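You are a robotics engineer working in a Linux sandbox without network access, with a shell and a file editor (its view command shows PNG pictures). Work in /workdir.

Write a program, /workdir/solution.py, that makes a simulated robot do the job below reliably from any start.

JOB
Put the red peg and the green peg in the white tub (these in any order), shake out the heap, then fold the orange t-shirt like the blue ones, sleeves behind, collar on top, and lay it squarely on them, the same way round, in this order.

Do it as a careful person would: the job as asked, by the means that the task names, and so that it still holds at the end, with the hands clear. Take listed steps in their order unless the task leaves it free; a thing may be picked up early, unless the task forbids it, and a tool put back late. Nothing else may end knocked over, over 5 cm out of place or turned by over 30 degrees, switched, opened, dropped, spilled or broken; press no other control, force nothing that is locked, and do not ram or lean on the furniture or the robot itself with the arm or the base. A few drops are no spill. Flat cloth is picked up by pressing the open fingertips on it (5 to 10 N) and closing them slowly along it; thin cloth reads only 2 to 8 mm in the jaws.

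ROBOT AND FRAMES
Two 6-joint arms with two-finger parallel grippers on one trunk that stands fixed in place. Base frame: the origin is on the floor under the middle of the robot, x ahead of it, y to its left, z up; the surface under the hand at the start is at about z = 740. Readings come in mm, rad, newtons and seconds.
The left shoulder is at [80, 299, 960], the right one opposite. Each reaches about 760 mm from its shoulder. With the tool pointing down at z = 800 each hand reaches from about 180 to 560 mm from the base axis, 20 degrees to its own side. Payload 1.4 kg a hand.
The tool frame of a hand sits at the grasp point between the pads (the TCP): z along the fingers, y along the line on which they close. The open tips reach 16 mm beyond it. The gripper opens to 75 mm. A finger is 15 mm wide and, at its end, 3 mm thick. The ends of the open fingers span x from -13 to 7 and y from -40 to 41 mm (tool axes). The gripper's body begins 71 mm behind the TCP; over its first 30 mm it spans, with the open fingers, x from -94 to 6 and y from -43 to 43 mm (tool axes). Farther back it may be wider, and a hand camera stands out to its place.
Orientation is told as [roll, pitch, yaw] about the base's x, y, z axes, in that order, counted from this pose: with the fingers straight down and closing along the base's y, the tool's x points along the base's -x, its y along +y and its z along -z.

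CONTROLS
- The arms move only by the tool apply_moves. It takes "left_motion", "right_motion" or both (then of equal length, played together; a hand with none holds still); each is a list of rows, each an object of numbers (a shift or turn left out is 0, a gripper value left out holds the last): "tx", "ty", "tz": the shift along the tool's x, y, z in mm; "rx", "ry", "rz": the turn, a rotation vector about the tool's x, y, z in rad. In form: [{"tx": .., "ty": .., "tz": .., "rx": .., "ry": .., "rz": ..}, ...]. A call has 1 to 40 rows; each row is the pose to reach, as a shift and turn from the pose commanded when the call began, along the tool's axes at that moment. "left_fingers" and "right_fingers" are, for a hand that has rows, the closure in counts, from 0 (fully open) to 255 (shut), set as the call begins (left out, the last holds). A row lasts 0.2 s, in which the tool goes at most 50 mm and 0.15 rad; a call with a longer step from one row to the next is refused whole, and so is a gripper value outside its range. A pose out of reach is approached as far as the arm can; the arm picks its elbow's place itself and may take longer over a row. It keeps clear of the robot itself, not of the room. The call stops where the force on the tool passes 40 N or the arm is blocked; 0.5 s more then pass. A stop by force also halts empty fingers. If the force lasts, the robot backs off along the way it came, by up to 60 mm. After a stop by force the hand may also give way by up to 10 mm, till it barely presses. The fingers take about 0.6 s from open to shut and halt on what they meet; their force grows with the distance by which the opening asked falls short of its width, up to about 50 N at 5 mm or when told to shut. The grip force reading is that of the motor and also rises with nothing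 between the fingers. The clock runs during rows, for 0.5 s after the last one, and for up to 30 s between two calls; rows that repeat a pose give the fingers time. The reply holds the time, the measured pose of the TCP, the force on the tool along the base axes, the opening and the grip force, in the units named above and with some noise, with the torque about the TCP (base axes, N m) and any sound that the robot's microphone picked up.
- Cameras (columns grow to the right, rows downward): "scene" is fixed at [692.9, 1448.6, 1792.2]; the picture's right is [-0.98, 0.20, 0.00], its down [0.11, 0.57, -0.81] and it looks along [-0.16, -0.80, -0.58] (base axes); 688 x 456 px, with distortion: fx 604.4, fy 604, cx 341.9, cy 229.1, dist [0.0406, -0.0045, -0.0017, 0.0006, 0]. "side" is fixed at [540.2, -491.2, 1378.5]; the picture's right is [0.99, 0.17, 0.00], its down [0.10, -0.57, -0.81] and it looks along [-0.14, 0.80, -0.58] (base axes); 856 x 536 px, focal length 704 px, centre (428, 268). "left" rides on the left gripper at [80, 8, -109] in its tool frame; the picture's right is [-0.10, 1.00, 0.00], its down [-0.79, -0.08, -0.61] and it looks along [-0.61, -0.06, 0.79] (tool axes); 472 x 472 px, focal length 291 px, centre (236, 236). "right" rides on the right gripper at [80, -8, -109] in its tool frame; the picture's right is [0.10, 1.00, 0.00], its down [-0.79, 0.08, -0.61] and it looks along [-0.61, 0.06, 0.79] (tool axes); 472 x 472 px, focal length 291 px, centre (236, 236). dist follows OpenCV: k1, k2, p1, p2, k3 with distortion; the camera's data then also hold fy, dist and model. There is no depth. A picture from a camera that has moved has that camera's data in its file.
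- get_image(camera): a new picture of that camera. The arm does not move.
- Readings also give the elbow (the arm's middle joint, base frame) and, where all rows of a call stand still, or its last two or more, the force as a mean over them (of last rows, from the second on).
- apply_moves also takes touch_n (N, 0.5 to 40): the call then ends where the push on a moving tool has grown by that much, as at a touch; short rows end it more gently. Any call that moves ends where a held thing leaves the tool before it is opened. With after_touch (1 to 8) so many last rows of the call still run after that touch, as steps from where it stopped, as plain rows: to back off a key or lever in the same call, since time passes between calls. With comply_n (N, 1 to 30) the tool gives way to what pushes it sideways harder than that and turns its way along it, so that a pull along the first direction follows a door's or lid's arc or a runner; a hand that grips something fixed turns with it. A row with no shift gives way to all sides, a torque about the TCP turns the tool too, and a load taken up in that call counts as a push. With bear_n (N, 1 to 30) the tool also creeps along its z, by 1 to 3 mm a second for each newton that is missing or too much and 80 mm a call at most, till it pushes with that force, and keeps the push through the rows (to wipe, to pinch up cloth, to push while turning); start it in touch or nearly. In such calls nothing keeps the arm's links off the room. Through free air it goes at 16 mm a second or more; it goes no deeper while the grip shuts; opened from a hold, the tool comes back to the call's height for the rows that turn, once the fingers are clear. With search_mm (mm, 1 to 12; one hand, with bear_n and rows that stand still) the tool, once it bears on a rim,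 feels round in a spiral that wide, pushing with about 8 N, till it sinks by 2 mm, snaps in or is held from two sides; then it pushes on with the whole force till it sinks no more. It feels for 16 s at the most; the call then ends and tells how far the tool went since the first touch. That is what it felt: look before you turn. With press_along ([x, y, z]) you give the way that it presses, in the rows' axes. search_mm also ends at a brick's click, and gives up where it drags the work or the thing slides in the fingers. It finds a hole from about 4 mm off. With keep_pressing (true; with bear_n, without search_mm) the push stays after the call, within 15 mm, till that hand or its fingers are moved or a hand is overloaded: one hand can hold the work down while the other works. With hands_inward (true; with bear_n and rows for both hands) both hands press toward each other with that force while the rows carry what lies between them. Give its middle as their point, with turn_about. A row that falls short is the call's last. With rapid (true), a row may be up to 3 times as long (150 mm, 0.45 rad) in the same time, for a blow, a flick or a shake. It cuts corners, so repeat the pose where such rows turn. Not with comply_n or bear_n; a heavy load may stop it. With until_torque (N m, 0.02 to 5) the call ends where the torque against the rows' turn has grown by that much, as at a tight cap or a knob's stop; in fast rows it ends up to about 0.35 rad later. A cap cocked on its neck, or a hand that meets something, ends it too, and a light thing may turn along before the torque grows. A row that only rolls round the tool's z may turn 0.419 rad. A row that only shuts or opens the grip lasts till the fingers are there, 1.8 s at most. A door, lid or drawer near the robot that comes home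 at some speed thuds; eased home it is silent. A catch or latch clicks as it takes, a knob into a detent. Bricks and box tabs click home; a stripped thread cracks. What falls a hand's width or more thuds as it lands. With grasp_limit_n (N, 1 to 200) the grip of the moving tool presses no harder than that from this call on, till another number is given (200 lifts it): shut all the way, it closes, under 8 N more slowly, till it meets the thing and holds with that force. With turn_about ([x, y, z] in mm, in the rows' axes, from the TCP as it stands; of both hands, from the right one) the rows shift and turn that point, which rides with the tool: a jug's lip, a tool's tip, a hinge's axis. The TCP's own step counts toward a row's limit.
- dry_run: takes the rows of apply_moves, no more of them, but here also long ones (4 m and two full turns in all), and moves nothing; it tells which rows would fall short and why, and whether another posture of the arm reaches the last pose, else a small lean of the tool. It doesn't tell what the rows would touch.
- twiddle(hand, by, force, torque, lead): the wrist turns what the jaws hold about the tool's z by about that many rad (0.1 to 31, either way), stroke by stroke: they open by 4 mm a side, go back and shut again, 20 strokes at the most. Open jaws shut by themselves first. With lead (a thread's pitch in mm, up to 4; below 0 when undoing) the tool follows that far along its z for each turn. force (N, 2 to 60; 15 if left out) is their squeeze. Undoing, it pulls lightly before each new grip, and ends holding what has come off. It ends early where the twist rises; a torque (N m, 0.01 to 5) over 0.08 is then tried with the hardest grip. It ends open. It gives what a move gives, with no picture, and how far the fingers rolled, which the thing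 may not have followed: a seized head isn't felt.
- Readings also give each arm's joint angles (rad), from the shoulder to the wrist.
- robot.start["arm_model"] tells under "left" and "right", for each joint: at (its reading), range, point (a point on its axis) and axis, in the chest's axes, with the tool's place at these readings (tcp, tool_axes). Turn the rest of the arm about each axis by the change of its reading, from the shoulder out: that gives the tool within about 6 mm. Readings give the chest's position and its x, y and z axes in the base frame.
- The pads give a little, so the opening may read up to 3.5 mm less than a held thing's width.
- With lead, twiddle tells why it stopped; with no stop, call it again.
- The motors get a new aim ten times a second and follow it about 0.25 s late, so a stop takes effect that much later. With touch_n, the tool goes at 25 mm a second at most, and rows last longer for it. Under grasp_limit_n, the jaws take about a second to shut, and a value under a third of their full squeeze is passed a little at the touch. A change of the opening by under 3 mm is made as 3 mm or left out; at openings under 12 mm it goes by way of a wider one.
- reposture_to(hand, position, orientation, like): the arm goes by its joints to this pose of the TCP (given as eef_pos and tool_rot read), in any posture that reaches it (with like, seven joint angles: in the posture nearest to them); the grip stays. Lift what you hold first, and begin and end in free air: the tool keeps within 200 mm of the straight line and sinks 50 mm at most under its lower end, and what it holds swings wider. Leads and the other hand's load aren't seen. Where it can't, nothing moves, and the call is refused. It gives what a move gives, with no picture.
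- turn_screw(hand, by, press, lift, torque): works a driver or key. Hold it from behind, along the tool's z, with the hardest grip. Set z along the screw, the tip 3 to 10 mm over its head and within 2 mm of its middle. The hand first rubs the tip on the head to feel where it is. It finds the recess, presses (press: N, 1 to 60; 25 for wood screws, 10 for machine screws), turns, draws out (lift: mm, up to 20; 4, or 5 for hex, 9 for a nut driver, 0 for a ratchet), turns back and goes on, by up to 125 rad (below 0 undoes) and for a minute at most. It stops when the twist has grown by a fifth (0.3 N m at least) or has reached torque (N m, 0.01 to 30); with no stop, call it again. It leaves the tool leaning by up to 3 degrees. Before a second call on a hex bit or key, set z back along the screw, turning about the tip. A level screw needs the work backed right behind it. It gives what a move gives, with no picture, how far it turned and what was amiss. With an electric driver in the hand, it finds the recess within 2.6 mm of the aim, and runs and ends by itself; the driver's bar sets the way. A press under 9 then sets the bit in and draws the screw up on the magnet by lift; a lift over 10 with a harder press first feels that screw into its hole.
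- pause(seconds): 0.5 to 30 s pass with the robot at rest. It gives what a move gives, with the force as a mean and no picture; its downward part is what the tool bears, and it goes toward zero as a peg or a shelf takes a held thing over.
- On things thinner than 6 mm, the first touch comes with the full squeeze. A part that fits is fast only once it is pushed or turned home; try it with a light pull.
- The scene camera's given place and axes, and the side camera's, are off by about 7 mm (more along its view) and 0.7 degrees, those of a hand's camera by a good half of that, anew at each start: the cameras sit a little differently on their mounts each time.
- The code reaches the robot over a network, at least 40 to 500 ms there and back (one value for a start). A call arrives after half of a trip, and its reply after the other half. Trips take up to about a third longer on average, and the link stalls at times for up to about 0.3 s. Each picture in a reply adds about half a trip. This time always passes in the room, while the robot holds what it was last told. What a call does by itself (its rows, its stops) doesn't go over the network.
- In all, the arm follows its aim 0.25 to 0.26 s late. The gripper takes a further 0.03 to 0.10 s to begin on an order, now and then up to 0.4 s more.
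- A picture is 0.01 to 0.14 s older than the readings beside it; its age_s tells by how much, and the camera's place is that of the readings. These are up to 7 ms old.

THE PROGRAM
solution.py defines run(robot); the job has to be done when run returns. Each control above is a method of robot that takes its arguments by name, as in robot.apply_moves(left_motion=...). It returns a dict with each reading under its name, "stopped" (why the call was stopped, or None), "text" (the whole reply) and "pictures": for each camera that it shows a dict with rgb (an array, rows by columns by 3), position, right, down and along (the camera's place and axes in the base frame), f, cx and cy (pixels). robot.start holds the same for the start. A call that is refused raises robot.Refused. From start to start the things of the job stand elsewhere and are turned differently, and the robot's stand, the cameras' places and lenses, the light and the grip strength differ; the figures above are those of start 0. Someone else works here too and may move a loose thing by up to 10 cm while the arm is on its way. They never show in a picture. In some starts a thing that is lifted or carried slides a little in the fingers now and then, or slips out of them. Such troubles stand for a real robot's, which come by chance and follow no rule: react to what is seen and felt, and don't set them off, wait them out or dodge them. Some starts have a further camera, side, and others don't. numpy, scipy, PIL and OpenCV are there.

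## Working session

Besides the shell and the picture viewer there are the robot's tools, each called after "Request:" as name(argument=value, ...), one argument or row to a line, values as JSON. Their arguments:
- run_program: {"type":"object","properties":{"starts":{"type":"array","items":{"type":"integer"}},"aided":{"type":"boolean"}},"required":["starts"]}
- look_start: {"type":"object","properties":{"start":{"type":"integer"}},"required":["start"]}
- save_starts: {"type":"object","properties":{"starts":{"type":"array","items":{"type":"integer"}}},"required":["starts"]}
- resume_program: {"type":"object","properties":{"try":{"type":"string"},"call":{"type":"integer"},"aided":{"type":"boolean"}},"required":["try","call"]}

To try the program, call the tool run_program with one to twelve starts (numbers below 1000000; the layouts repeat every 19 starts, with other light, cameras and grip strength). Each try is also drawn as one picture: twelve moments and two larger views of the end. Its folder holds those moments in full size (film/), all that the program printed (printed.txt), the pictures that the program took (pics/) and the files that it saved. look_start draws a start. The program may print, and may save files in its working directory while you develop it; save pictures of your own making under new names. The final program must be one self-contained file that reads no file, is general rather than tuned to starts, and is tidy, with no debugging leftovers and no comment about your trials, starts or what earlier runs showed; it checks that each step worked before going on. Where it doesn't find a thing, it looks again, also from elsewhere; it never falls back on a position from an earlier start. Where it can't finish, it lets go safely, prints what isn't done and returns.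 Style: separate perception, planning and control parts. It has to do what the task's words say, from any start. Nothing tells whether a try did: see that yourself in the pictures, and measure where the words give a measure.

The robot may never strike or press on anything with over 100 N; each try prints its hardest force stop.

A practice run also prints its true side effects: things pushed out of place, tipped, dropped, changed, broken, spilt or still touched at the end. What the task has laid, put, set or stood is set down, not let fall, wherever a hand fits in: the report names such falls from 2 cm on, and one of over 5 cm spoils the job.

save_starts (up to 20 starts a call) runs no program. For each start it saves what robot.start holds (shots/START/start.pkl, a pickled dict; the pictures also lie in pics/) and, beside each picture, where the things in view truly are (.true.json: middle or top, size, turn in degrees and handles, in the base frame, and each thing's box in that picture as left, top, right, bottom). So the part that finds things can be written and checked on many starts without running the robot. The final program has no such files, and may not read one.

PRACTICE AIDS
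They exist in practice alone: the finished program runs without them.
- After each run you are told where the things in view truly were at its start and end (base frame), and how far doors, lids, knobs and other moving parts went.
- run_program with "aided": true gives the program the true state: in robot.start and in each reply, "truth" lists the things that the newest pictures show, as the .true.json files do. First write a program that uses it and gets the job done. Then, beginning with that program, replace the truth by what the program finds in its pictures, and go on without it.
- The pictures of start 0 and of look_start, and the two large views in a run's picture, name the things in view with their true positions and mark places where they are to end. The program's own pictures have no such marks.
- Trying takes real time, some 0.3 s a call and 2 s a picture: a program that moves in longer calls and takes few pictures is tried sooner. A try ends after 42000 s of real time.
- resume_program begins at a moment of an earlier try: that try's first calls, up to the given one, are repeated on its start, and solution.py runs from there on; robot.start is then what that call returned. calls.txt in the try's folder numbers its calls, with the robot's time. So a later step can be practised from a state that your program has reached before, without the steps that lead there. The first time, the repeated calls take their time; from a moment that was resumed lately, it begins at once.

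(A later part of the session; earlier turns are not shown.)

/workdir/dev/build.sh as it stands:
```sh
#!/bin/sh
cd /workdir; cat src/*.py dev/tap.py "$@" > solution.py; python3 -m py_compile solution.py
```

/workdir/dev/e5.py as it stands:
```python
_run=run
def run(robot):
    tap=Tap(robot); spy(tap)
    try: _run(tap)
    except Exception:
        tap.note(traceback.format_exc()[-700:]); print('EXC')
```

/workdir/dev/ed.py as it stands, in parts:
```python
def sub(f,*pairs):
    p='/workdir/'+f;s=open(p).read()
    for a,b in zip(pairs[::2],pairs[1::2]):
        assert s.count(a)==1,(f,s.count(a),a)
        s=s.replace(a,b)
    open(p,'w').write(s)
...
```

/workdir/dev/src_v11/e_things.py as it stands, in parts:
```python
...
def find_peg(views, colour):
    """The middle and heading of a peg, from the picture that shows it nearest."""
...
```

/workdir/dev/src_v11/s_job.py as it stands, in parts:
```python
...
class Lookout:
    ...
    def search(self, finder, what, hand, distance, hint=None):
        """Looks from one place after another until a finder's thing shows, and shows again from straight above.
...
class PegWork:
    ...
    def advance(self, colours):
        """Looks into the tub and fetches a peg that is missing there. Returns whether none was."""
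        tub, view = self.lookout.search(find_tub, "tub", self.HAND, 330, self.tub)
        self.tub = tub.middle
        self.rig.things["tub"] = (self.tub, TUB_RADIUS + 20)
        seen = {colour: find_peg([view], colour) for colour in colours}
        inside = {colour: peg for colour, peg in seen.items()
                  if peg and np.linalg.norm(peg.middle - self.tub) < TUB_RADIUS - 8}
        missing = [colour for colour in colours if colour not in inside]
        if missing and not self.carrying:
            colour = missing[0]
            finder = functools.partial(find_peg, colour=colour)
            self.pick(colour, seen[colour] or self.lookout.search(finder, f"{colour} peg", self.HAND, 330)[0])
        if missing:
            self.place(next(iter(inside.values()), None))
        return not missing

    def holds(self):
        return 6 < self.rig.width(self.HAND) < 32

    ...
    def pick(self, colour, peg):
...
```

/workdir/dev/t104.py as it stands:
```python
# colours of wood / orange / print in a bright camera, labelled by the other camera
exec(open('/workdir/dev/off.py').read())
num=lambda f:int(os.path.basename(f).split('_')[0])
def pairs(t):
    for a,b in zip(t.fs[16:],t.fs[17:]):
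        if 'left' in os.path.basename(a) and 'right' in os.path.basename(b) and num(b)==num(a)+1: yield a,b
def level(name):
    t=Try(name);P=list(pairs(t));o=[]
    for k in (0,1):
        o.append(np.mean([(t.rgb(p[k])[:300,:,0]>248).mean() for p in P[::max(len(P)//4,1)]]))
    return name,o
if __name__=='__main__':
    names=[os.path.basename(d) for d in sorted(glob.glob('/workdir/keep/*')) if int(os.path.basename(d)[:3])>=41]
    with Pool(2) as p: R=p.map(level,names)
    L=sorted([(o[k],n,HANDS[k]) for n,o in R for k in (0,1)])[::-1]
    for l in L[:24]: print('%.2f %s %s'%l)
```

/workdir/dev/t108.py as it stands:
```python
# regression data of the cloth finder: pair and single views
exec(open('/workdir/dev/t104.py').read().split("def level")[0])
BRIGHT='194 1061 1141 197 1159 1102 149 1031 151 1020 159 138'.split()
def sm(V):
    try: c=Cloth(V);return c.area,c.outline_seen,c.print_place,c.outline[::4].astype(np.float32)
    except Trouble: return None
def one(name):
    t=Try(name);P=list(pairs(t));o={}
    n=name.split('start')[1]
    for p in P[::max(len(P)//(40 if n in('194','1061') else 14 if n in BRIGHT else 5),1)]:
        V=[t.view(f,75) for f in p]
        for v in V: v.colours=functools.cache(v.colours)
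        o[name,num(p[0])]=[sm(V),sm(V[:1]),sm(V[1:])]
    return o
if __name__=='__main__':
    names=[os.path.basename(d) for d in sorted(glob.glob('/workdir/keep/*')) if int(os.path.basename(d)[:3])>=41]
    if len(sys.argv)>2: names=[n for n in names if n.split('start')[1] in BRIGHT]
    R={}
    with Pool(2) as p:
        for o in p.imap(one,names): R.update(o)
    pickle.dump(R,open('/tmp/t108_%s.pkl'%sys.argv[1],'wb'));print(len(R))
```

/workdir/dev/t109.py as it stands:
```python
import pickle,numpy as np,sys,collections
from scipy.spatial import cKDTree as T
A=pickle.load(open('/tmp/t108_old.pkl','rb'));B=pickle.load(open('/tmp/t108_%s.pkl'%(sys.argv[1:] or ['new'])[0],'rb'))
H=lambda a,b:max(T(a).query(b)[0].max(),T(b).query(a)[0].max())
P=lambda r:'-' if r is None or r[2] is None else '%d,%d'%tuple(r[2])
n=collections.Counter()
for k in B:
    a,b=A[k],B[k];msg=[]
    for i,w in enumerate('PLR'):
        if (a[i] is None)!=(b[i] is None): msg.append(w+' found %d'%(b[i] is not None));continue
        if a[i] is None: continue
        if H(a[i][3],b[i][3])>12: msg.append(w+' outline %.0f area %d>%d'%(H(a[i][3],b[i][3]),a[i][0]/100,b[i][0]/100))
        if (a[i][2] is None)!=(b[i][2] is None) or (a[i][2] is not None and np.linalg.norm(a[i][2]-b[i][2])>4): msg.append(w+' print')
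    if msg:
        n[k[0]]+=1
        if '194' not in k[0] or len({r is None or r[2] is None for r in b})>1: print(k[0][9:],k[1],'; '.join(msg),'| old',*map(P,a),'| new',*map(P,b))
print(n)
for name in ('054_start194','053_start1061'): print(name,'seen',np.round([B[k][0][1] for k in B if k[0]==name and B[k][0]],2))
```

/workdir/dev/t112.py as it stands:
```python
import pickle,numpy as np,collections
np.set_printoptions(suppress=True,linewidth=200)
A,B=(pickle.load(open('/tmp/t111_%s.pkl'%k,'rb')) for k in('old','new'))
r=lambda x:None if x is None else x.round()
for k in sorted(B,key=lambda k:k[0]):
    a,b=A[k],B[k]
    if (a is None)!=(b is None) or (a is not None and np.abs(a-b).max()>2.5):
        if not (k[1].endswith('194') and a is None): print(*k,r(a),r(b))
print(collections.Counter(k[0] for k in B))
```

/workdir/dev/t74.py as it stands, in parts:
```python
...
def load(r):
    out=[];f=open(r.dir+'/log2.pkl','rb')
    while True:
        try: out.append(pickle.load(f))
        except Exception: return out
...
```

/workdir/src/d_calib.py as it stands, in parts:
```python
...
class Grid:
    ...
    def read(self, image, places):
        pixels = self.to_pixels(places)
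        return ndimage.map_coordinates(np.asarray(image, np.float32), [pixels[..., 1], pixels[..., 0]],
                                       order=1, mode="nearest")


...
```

View /workdir/view/a.png

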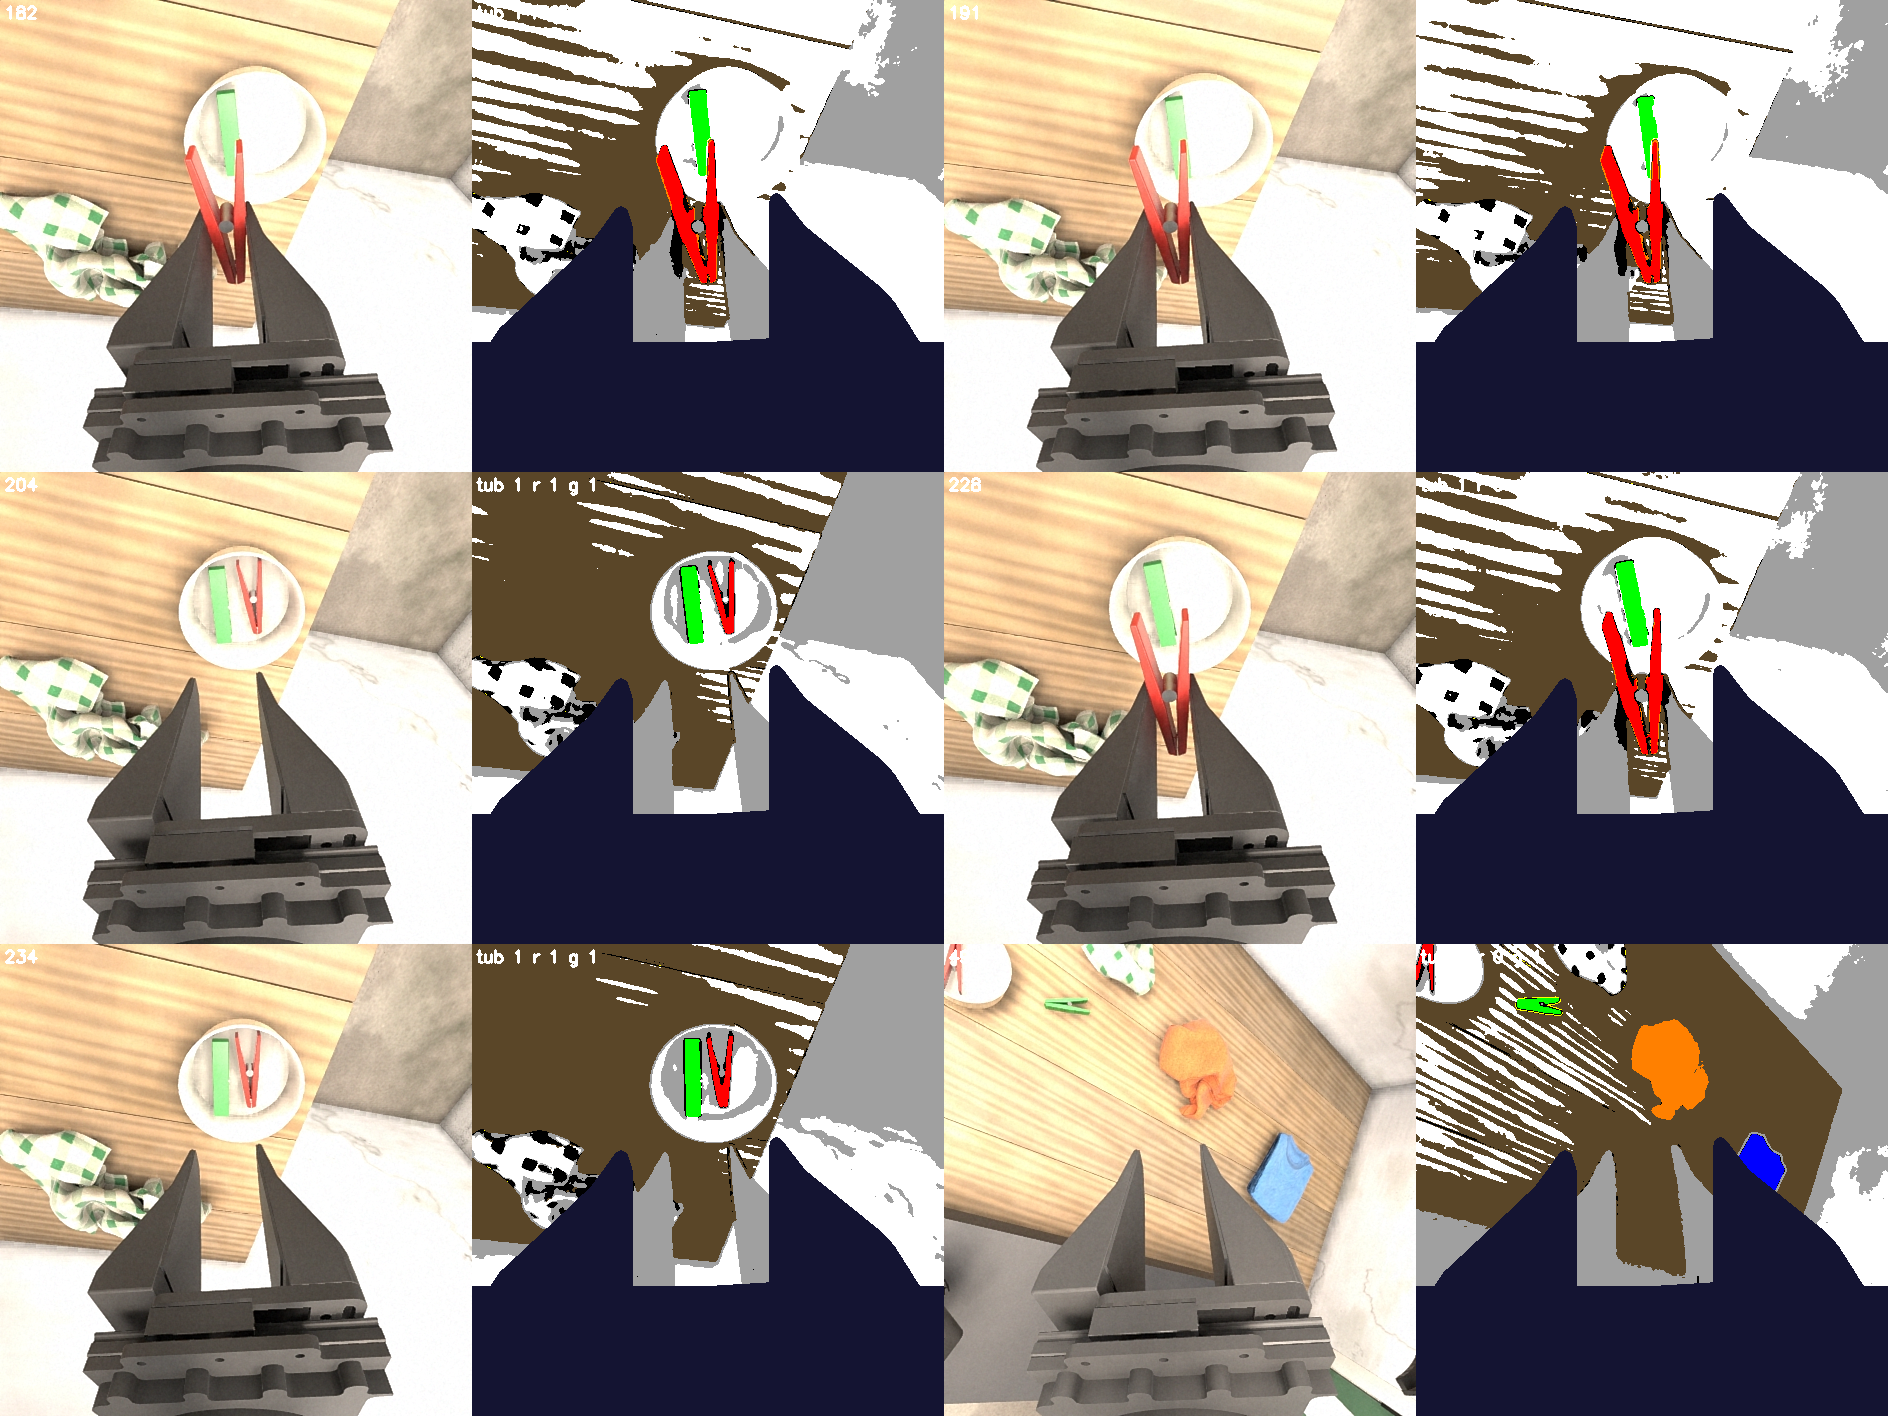

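```bash
cd /workdir && python3 - <<'EOF'
exec(open('/workdir/dev/ed.py').read())
sub('src/s_job.py',"seen = {colour: find_peg([view], colour) for colour in colours}","seen = {colour: self.locate(colour, view) for colour in colours}",
"""            colour = missing[0]
            finder = functools.partial(find_peg, colour=colour)
            self.pick(colour, seen[colour] or self.lookout.search(finder, f"{colour} peg", self.HAND, 330)[0])
""","""            self.pick(missing[0], seen[missing[0]])
""","""    def holds(self):
        return 6""",'''    def locate(self, colour, view):
        """A peg as a view shows it or else, unless it may be the one in the hand, as a search finds it."""
        finder = functools.partial(find_peg, colour=colour)
        peg = finder([view])
        return peg if peg or self.carrying else self.lookout.search(finder, f"{colour} peg", self.HAND, 330)[0]

    def holds(self):
        return 6''')
EOF
sed -n '/^class Colours/,$p' src/c_view.py; awk 'length>120' src/*.py; time TAG=e timeout 570 python3 dev/t111.py new; python3 dev/t112.py | grep -v "^flaws"
```

```text
class Colours:
    """Colour classes from log ratios of the channels, less the camera's cast.

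    Where the red channel is clipped, green against blue tells the shirt from the table, and the print is what
    outshines the shirt. Clear is where the shirt would surely show."""

    def __init__(self, rgb, cast):
        smooth = blur(rgb, 0.8)
        tinted = np.clip((252 - smooth.min(-1, keepdims=True)) / 25, 0, 1)
        rg, gb = np.moveaxis(log_ratios(smooth) - tinted * cast, -1, 0)
        self.rg, self.light, shade = rg, smooth.max(-1), smooth[..., 1]
        lit, clipped = self.light > 28, smooth[..., 0] > 240
        orange = (rg > np.interp(shade, (100, 170, 190), (0.41, 0.28, 0.22))) & (gb > 0.3 * rg) & lit
        bleached = clipped & (gb > 0.36)
        shining = shade > np.clip(1.4 * np.median(np.r_[shade[orange | bleached], 0]), 212, 247)
        least = np.maximum(0.25 + np.maximum(rg, 0), clipped * np.where(shining, 0.3, 0.54))
        self.yellow = (gb > least) & (rg > -0.09) & (self.light > 60)
        self.printed = self.yellow | shining
        self.orange = orange | (bleached & ~self.yellow)
        self.red = (rg > np.interp(shade, (110, 170), (0.55, 0.25))) & (gb < 0.42 * rg) & lit
        vivid = lit * np.interp(shade, (225, 252), (1.0, 1.7))
        self.green = ndimage.binary_propagation((vivid * rg < -0.3) & (vivid * gb > 0.46),
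                                                mask=(vivid * rg < -0.25) & (vivid * gb > 0.33))
        self.blue = (rg < -0.16) & ((gb < -0.12) | (smooth[..., 2] > 245)) & (self.light > 15)
        self.wood = ((rg > 0.05) | clipped) & (rg < 0.33) & (gb > 0.11) & (gb < 0.48) & (self.light > 45) & ~bleached
        self.grey = (np.abs(rg) < 0.14) & (np.abs(gb) < 0.14)
        self.clear = (self.light > 25) & ~(clipped & (rg > 0.08))
2714
green 054_start194 83 [550. 277.] [553. 281.]
green 054_start194 118 [553. 279.] [553. 281.]
green 054_start194 171 [540. 416.] [540. 421.]
green 054_start194 204 [549. 423.] [539. 421.]
green 054_start194 212 [547. 425.] [539. 423.]
green 054_start194 234 [550. 419.] [541. 418.]
red 041_start144 63 [512. 377.] [516. 379.]
red 053_start1102 44 [541. 428.] [537. 426.]
red 053_start1159 59 [543. 435.] [537. 434.]
red 054_start194 44 [508. 431.] [507. 435.]
red 054_start194 58 [509. 430.] [509. 435.]
red 054_start194 60 [515. 432.] [510. 431.]
red 054_start194 62 [519. 436.] [509. 433.]
red 054_start194 92 [515. 433.] [516. 436.]
red 054_start194 94 [521. 436.] [518. 434.]
red 054_start194 124 [530. 435.] [526. 434.]
red 054_start194 126 [532. 438.] [524. 436.]
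red 054_start194 140 [529. 440.] [523. 438.]
strip 041_start134 473 [476.  32. 176. 424.   0. 100.] [476.  33. 176. 424.  -4. 100.]
strip 041_start135 318 [470.  36. 174. 422. -18.   0.] [470.  36. 174. 422. -15.   0.]
strip 041_start138 314 [477.  25. 175. 424.  -2. 100.] [478.  25. 175. 424.  -8. 100.]
strip 041_start143 230 [473. -34. 189. 425.   2. 100.] [473. -35. 189. 426.   4. 100.]
strip 042_start142 271 [478.  37. 185. 428. -14. 100.] [477.  37. 184. 429. -10. 100.]
strip 043_start169 104 [466. -27. 184. 425.  -4. 100.] [466. -27. 185. 425.  -8. 100.]
strip 053_start1001 124 [473.  20. 161. 425.   8. 100.] [473.  20. 161. 424.   8.   0.]
strip 053_start1020 539 [493. -36. 177. 427.   4. 100.] [492. -36. 177. 426.   2. 100.]
strip 053_start1061 252 [473.  31. 171. 423.   2. 100.] [472.  31. 172. 427.   3. 100.]
strip 053_start1061 782 [504. -18. 164. 437.   6. 100.] [504. -18. 165. 436.  20.   0.]
strip 053_start1082 218 [472.  31. 181. 426.  10. 100.] [472.  31. 181. 426.  14. 100.]
strip 053_start1141 141 [477.  33. 171. 434.   4. 100.] [477.  33. 172. 434.   8. 100.]
tub 054_start194 0 [510. 410.] [506. 412.]
tub 054_start194 58 [510. 400.] [514. 402.]
tub 054_start194 87 [722. 374.] [518. 424.]
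tub 054_start194 163 [250.  30.] [248.  40.]
Counter({'tub': 712, 'red': 712, 'green': 712, 'flaws': 145, 'strip': 145, 'cal': 144, 'pile': 144})
real	7m45.193s
user	14m13.854s
sys	0m14.672s
```

```bash
cd /workdir && TAG=b timeout 280 python3 dev/t108.py new; python3 dev/t109.py | grep -v "^1061\|^194" | grep "outline\|found\|Counter"; python3 - <<'EOF'
import pickle,numpy as np
A,B=(pickle.load(open('/tmp/t111_%s.pkl'%k,'rb')) for k in('old','new'))
d=np.array([B[k]-A[k] for k in B if k[0]=='flaws'])/50
print(d.mean(0).round(3),d.std(0).round(3),np.abs(d).max(0).round(2))
A,B=(pickle.load(open('/tmp/t108_%s.pkl'%k,'rb')) for k in('old','new'))
for n in ('053_start1061','054_start194'): print(n,[np.mean([R[k][0][1]>0.9 for k in R if k[0]==n and R[k][0]]).round(2) for R in (A,B)])
EOF
python3 dev/v21.py 054
```

```text
574
138 144 R outline 12 area 1196>1206 | old 423,48 422,47 423,47 | new 424,48 422,47 425,50
149 131 R outline 20 area 740>759 | old 495,9 496,5 493,16 | new 493,9 496,6 491,16
1102 80 P outline 58 area 790>834; P print; L outline 66 area 726>815; L print | old 290,62 292,56 - | new 287,70 290,60 -
1159 81 P outline 60 area 795>817; R outline 82 area 553>654 | old - - - | new - - -
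1159 96 P outline 18 area 1332>1340; P print; L print; R outline 20 area 1287>1304; R print | old 422,27 422,27 - | new 417,42 414,41 419,42
1159 109 P print; R outline 18 area 696>720; R print | old 511,-16 509,-16 521,-21 | new 509,-9 508,-15 511,-4
197 85 R outline 82 area 855>949; R print | old 366,20 367,21 344,-1 | new 367,22 368,22 364,24
197 116 R outline 49 area 1212>1250; R print | old 397,76 397,77 - | new 396,76 397,77 394,72
Counter({'053_start1061': 56, '054_start194': 46, '053_start1159': 4, '054_start197': 4, '041_start148': 2, '042_start147': 2, '042_start149': 2, '043_start173': 2, '053_start1020': 2, '041_start138': 1, '044_start178': 1, '053_start1001': 1, '053_start1102': 1, '054_start189': 1, '054_start190': 1})
[ 0.001  0.001 -0.001 -0.002 -0.     0.     0.003] [0.011 0.013 0.016 0.016 0.038 0.005 0.019] [0.07 0.05 0.1  0.1  0.21 0.02 0.22]
053_start1061 [np.float64(0.81), np.float64(0.92)]
054_start194 [np.float64(0.87), np.float64(1.0)]
189 pile [ 462. -356.] -21 | sides   -2   -9 collar    5 fold   -3 | e0.35 s0.43 o0.19 c0.45 m0.79 f0.38 h0.40
189 pile [ 462. -355.] -22 | sides    2  -15 collar    2 fold   -4 | e0.60 s0.52 o0.16 c0.29 m0.14 f0.38 h0.43 *
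190 pile [ 509. -383.] 26 | sides   -3   13 collar    4 fold   13 | e0.54 s0.66 o0.22 c1.03 m0.21 f0.40 h0.22
190 pile [ 509. -383.] 27 | sides    6   -1 collar    5 fold    5 | e0.26 s0.40 o0.34 c0.73 m0.50 f0.39 h0.47 *
191 pile [ 498. -394.] -24 | sides   -7   11 collar   14 fold   -1 | e0.56 s0.53 o0.29 c0.67 m0.50 f0.35 h0.42 *
192 pile [ 463. -396.] 29 | sides    8    8 collar    8 fold   -2 | e0.34 s0.65 o0.26 c0.57 m0.79 f0.38 h0.67
192 pile [ 463. -396.] 30 | sides   10  -11 collar    6 fold   -8 | e0.43 s0.08 o0.21 c0.74 m0.21 f0.38 h0.82
192 pile [ 462. -396.] 30 | sides    2   -1 collar   -0 fold    0 | e0.09 s0.04 o0.20 c0.49 m0.64 f0.37 h0.35 *
193 pile [ 487. -409.] 18 | sides   15   11 collar    3 fold    0 | e0.62 s1.07 o0.56 c1.07 m0.86 f0.37 h0.69
193 pile [ 485. -409.] 17 | sides    8   -8 collar   -9 fold    2 | e0.36 s0.28 o0.34 c0.63 m0.29 f0.37 h0.52 *
195 pile [ 487. -385.] 30 | sides  -12   11 collar   -6 fold   11 | e0.50 s0.19 o0.26 c0.85 m0.29 f0.39 h0.71
195 pile [ 486. -385.] 30 | sides   14   -5 collar    6 fold    0 | e0.55 s0.34 o0.24 c0.69 m0.79 f0.40 h0.60 *
196 pile [ 465. -372.] 8 | sides   12    7 collar   -7 fold   -1 | e0.47 s0.77 o0.21 c0.65 m0.50 f0.47 h0.27 *
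197 pile [ 496. -361.] -15 | sides    0   -1 collar   -1 fold   -1 | e0.04 s0.07 o0.24 c0.46 m0.71 f0.37 h0.45 *
198 pile [ 484. -373.] 10 | sides   11    9 collar    3 fold    8 | e0.42 s0.78 o0.50 c0.90 m0.50 f0.45 h0.74
198 pile [ 484. -372.] 10 | sides   -4    6 collar    6 fold  -13 | e0.52 s0.29 o0.19 c0.53 m0.71 f0.40 h0.44 *
199 pile [ 480. -355.] 6 | sides   10   -2 collar    6 fold   -2 | e0.41 s0.33 o0.34 c0.71 m0.07 f0.41 h0.40 *
200 pile [ 469. -377.] -5 | sides   -1   -9 collar    0 fold   -1 | e0.34 s0.38 o0.32 c0.62 m0.21 f0.37 h0.19 *
```

View /workdir/view/a.png

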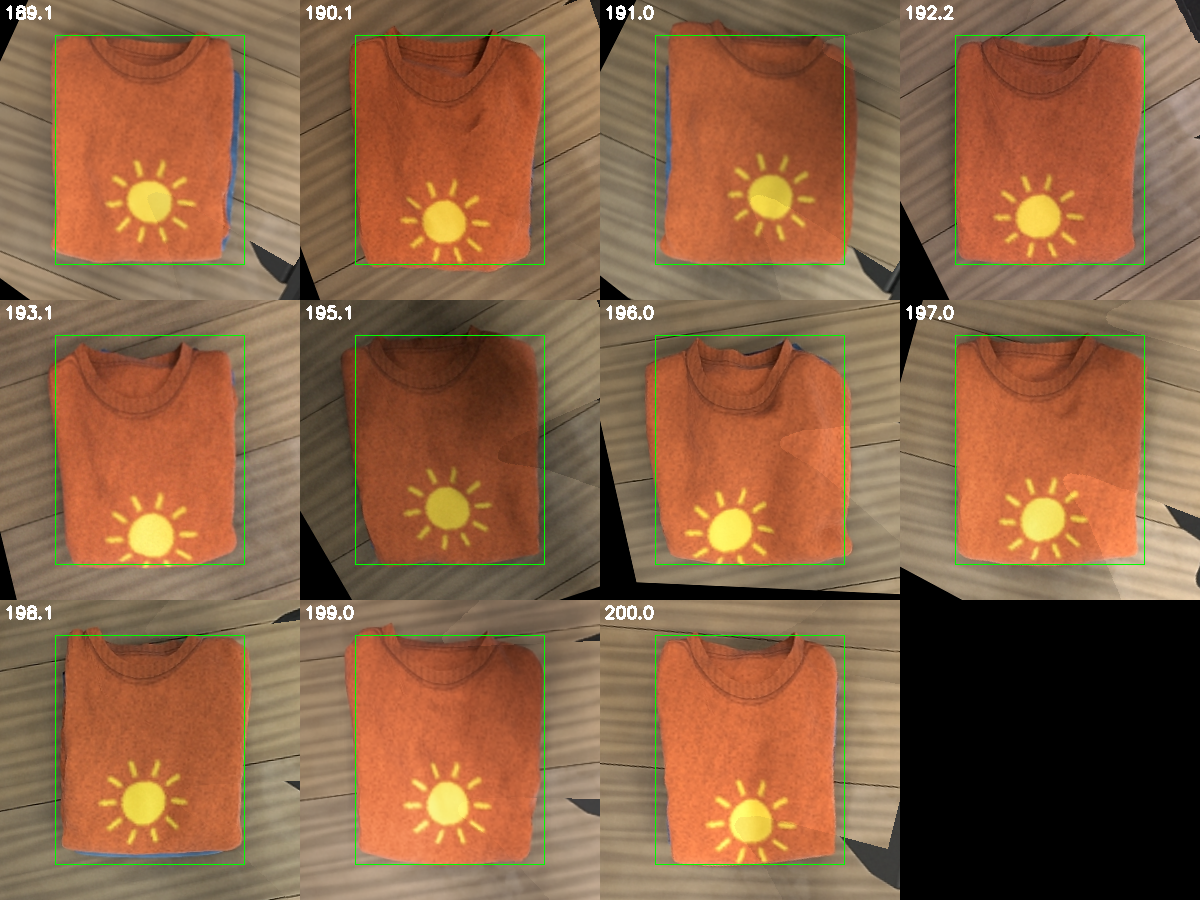

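```bash
cd /workdir && (dev/build.sh dev/spy.py dev/e5.py; timeout 300 python3 dev/fake.py 1 | tail -5); cat src/*.py > solution.py && python3 -m py_compile solution.py && (python3 -m pyflakes solution.py 2>/dev/null; true) && cp solution.py dev/solution_058.py && diff dev/solution_054.py solution.py
```

```text
[50 114s 0m] S5 Cloth(682 sun)
[52 129s 0m] stack Box([467.  19.] [166. 414.] -38 over 3 fill 1.00)
[54 135s 0m]   pinched ('l', [489, 74], 'jaw', -38, 'w', 4) ('r', [419, -16], 'jaw', 142, 'w', 4)
[69 181s 0m] END e0.57 s0.40 o0.06 c0.01 m0.00 f0.37 h-0.64
 4
243c243,246
<     """Colour classes from log ratios of the channels, less the camera's cast. Clear is neither dark nor overexposed."""
---
>     """Colour classes from log ratios of the channels, less the camera's cast.
> 
>     Where the red channel is clipped, green against blue tells the shirt from the table, and the print is what
>     outshines the shirt. Clear is where the shirt would surely show."""
249,257c252,266
<         self.rg, self.gb, self.light = rg, gb, smooth.max(-1)
<         lit = self.light > 28
<         self.red = (rg > 0.55) & (gb < 0.42 * rg) & lit
<         self.orange = (rg > np.interp(smooth[..., 1], (100, 170), (0.41, 0.28))) & (gb > 0.3 * rg) & lit
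<         self.yellow = (gb > 0.25 + np.maximum(rg, 0)) & (rg > -0.09) & (self.light > 60)
<         self.clear = (self.light > 25) & ~((smooth[..., 0] > 240) & (rg > 0.08))
<         self.green = ndimage.binary_propagation((rg < -0.3) & (gb > 0.46) & lit, mask=(rg < -0.25) & (gb > 0.33) & lit)
<         self.blue = (rg < -0.16) & (gb < -0.12) & (self.light > 15)
<         self.wood = (rg > 0.05) & (rg < 0.33) & (gb > 0.11) & (gb < 0.48) & (self.light > 45)
---
>         self.rg, self.light, shade = rg, smooth.max(-1), smooth[..., 1]
>         lit, clipped = self.light > 28, smooth[..., 0] > 240
>         orange = (rg > np.interp(shade, (100, 170, 190), (0.41, 0.28, 0.22))) & (gb > 0.3 * rg) & lit
>         bleached = clipped & (gb > 0.36)
>         shining = shade > np.clip(1.4 * np.median(np.r_[shade[orange | bleached], 0]), 212, 247)
>         least = np.maximum(0.25 + np.maximum(rg, 0), clipped * np.where(shining, 0.3, 0.54))
>         self.yellow = (gb > least) & (rg > -0.09) & (self.light > 60)
>         self.printed = self.yellow | shining
>         self.orange = orange | (bleached & ~self.yellow)
>         self.red = (rg > np.interp(shade, (110, 170), (0.55, 0.25))) & (gb < 0.42 * rg) & lit
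>         vivid = lit * np.interp(shade, (225, 252), (1.0, 1.7))
>         self.green = ndimage.binary_propagation((vivid * rg < -0.3) & (vivid * gb > 0.46),
>                                                 mask=(vivid * rg < -0.25) & (vivid * gb > 0.33))
>         self.blue = (rg < -0.16) & ((gb < -0.12) | (smooth[..., 2] > 245)) & (self.light > 15)
>         self.wood = ((rg > 0.05) | clipped) & (rg < 0.33) & (gb > 0.11) & (gb < 0.48) & (self.light > 45) & ~bleached
258a268
>         self.clear = (self.light > 25) & ~(clipped & (rg > 0.08))
443,444c453,454
<         colours, points = view.colours(), self.grid.points
<         bare = shrink(grow(colours.wood, 1) & ~view.hidden & (colours.light < 250), 5)
---
>         points = self.grid.points
>         bare = shrink(grow(view.colours().wood, 1) & ~view.hidden, 5)
646c656
<             layers = np.dstack([fabric, ~fabric & colours.clear & ~gripper, colours.yellow, foreign & ~gripper])
---
>             layers = np.dstack([fabric, ~fabric & colours.clear & ~gripper, colours.printed, foreign & ~gripper])
1679c1689
<         seen = {colour: find_peg([view], colour) for colour in colours}
---
>         seen = {colour: self.locate(colour, view) for colour in colours}
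1684,1686c1694
<             colour = missing[0]
<             finder = functools.partial(find_peg, colour=colour)
<             self.pick(colour, seen[colour] or self.lookout.search(finder, f"{colour} peg", self.HAND, 330)[0])
---
>             self.pick(missing[0], seen[missing[0]])
1689a1698,1703
> 
>     def locate(self, colour, view):
>         """A peg as a view shows it or else, unless it may be the one in the hand, as a search finds it."""
>         finder = functools.partial(find_peg, colour=colour)
>         peg = finder([view])
>         return peg if peg or self.carrying else self.lookout.search(finder, f"{colour} peg", self.HAND, 330)[0]
```

```bash
cd /workdir && cat src/*.py | cmp - solution.py && echo same && cmp solution.py dev/solution_058.py && echo same58 && python3 -c "import ast;ast.parse(open('solution.py').read())" && wc solution.py
```

```text
same
same58
  2091  12229 103664 solution.py
```

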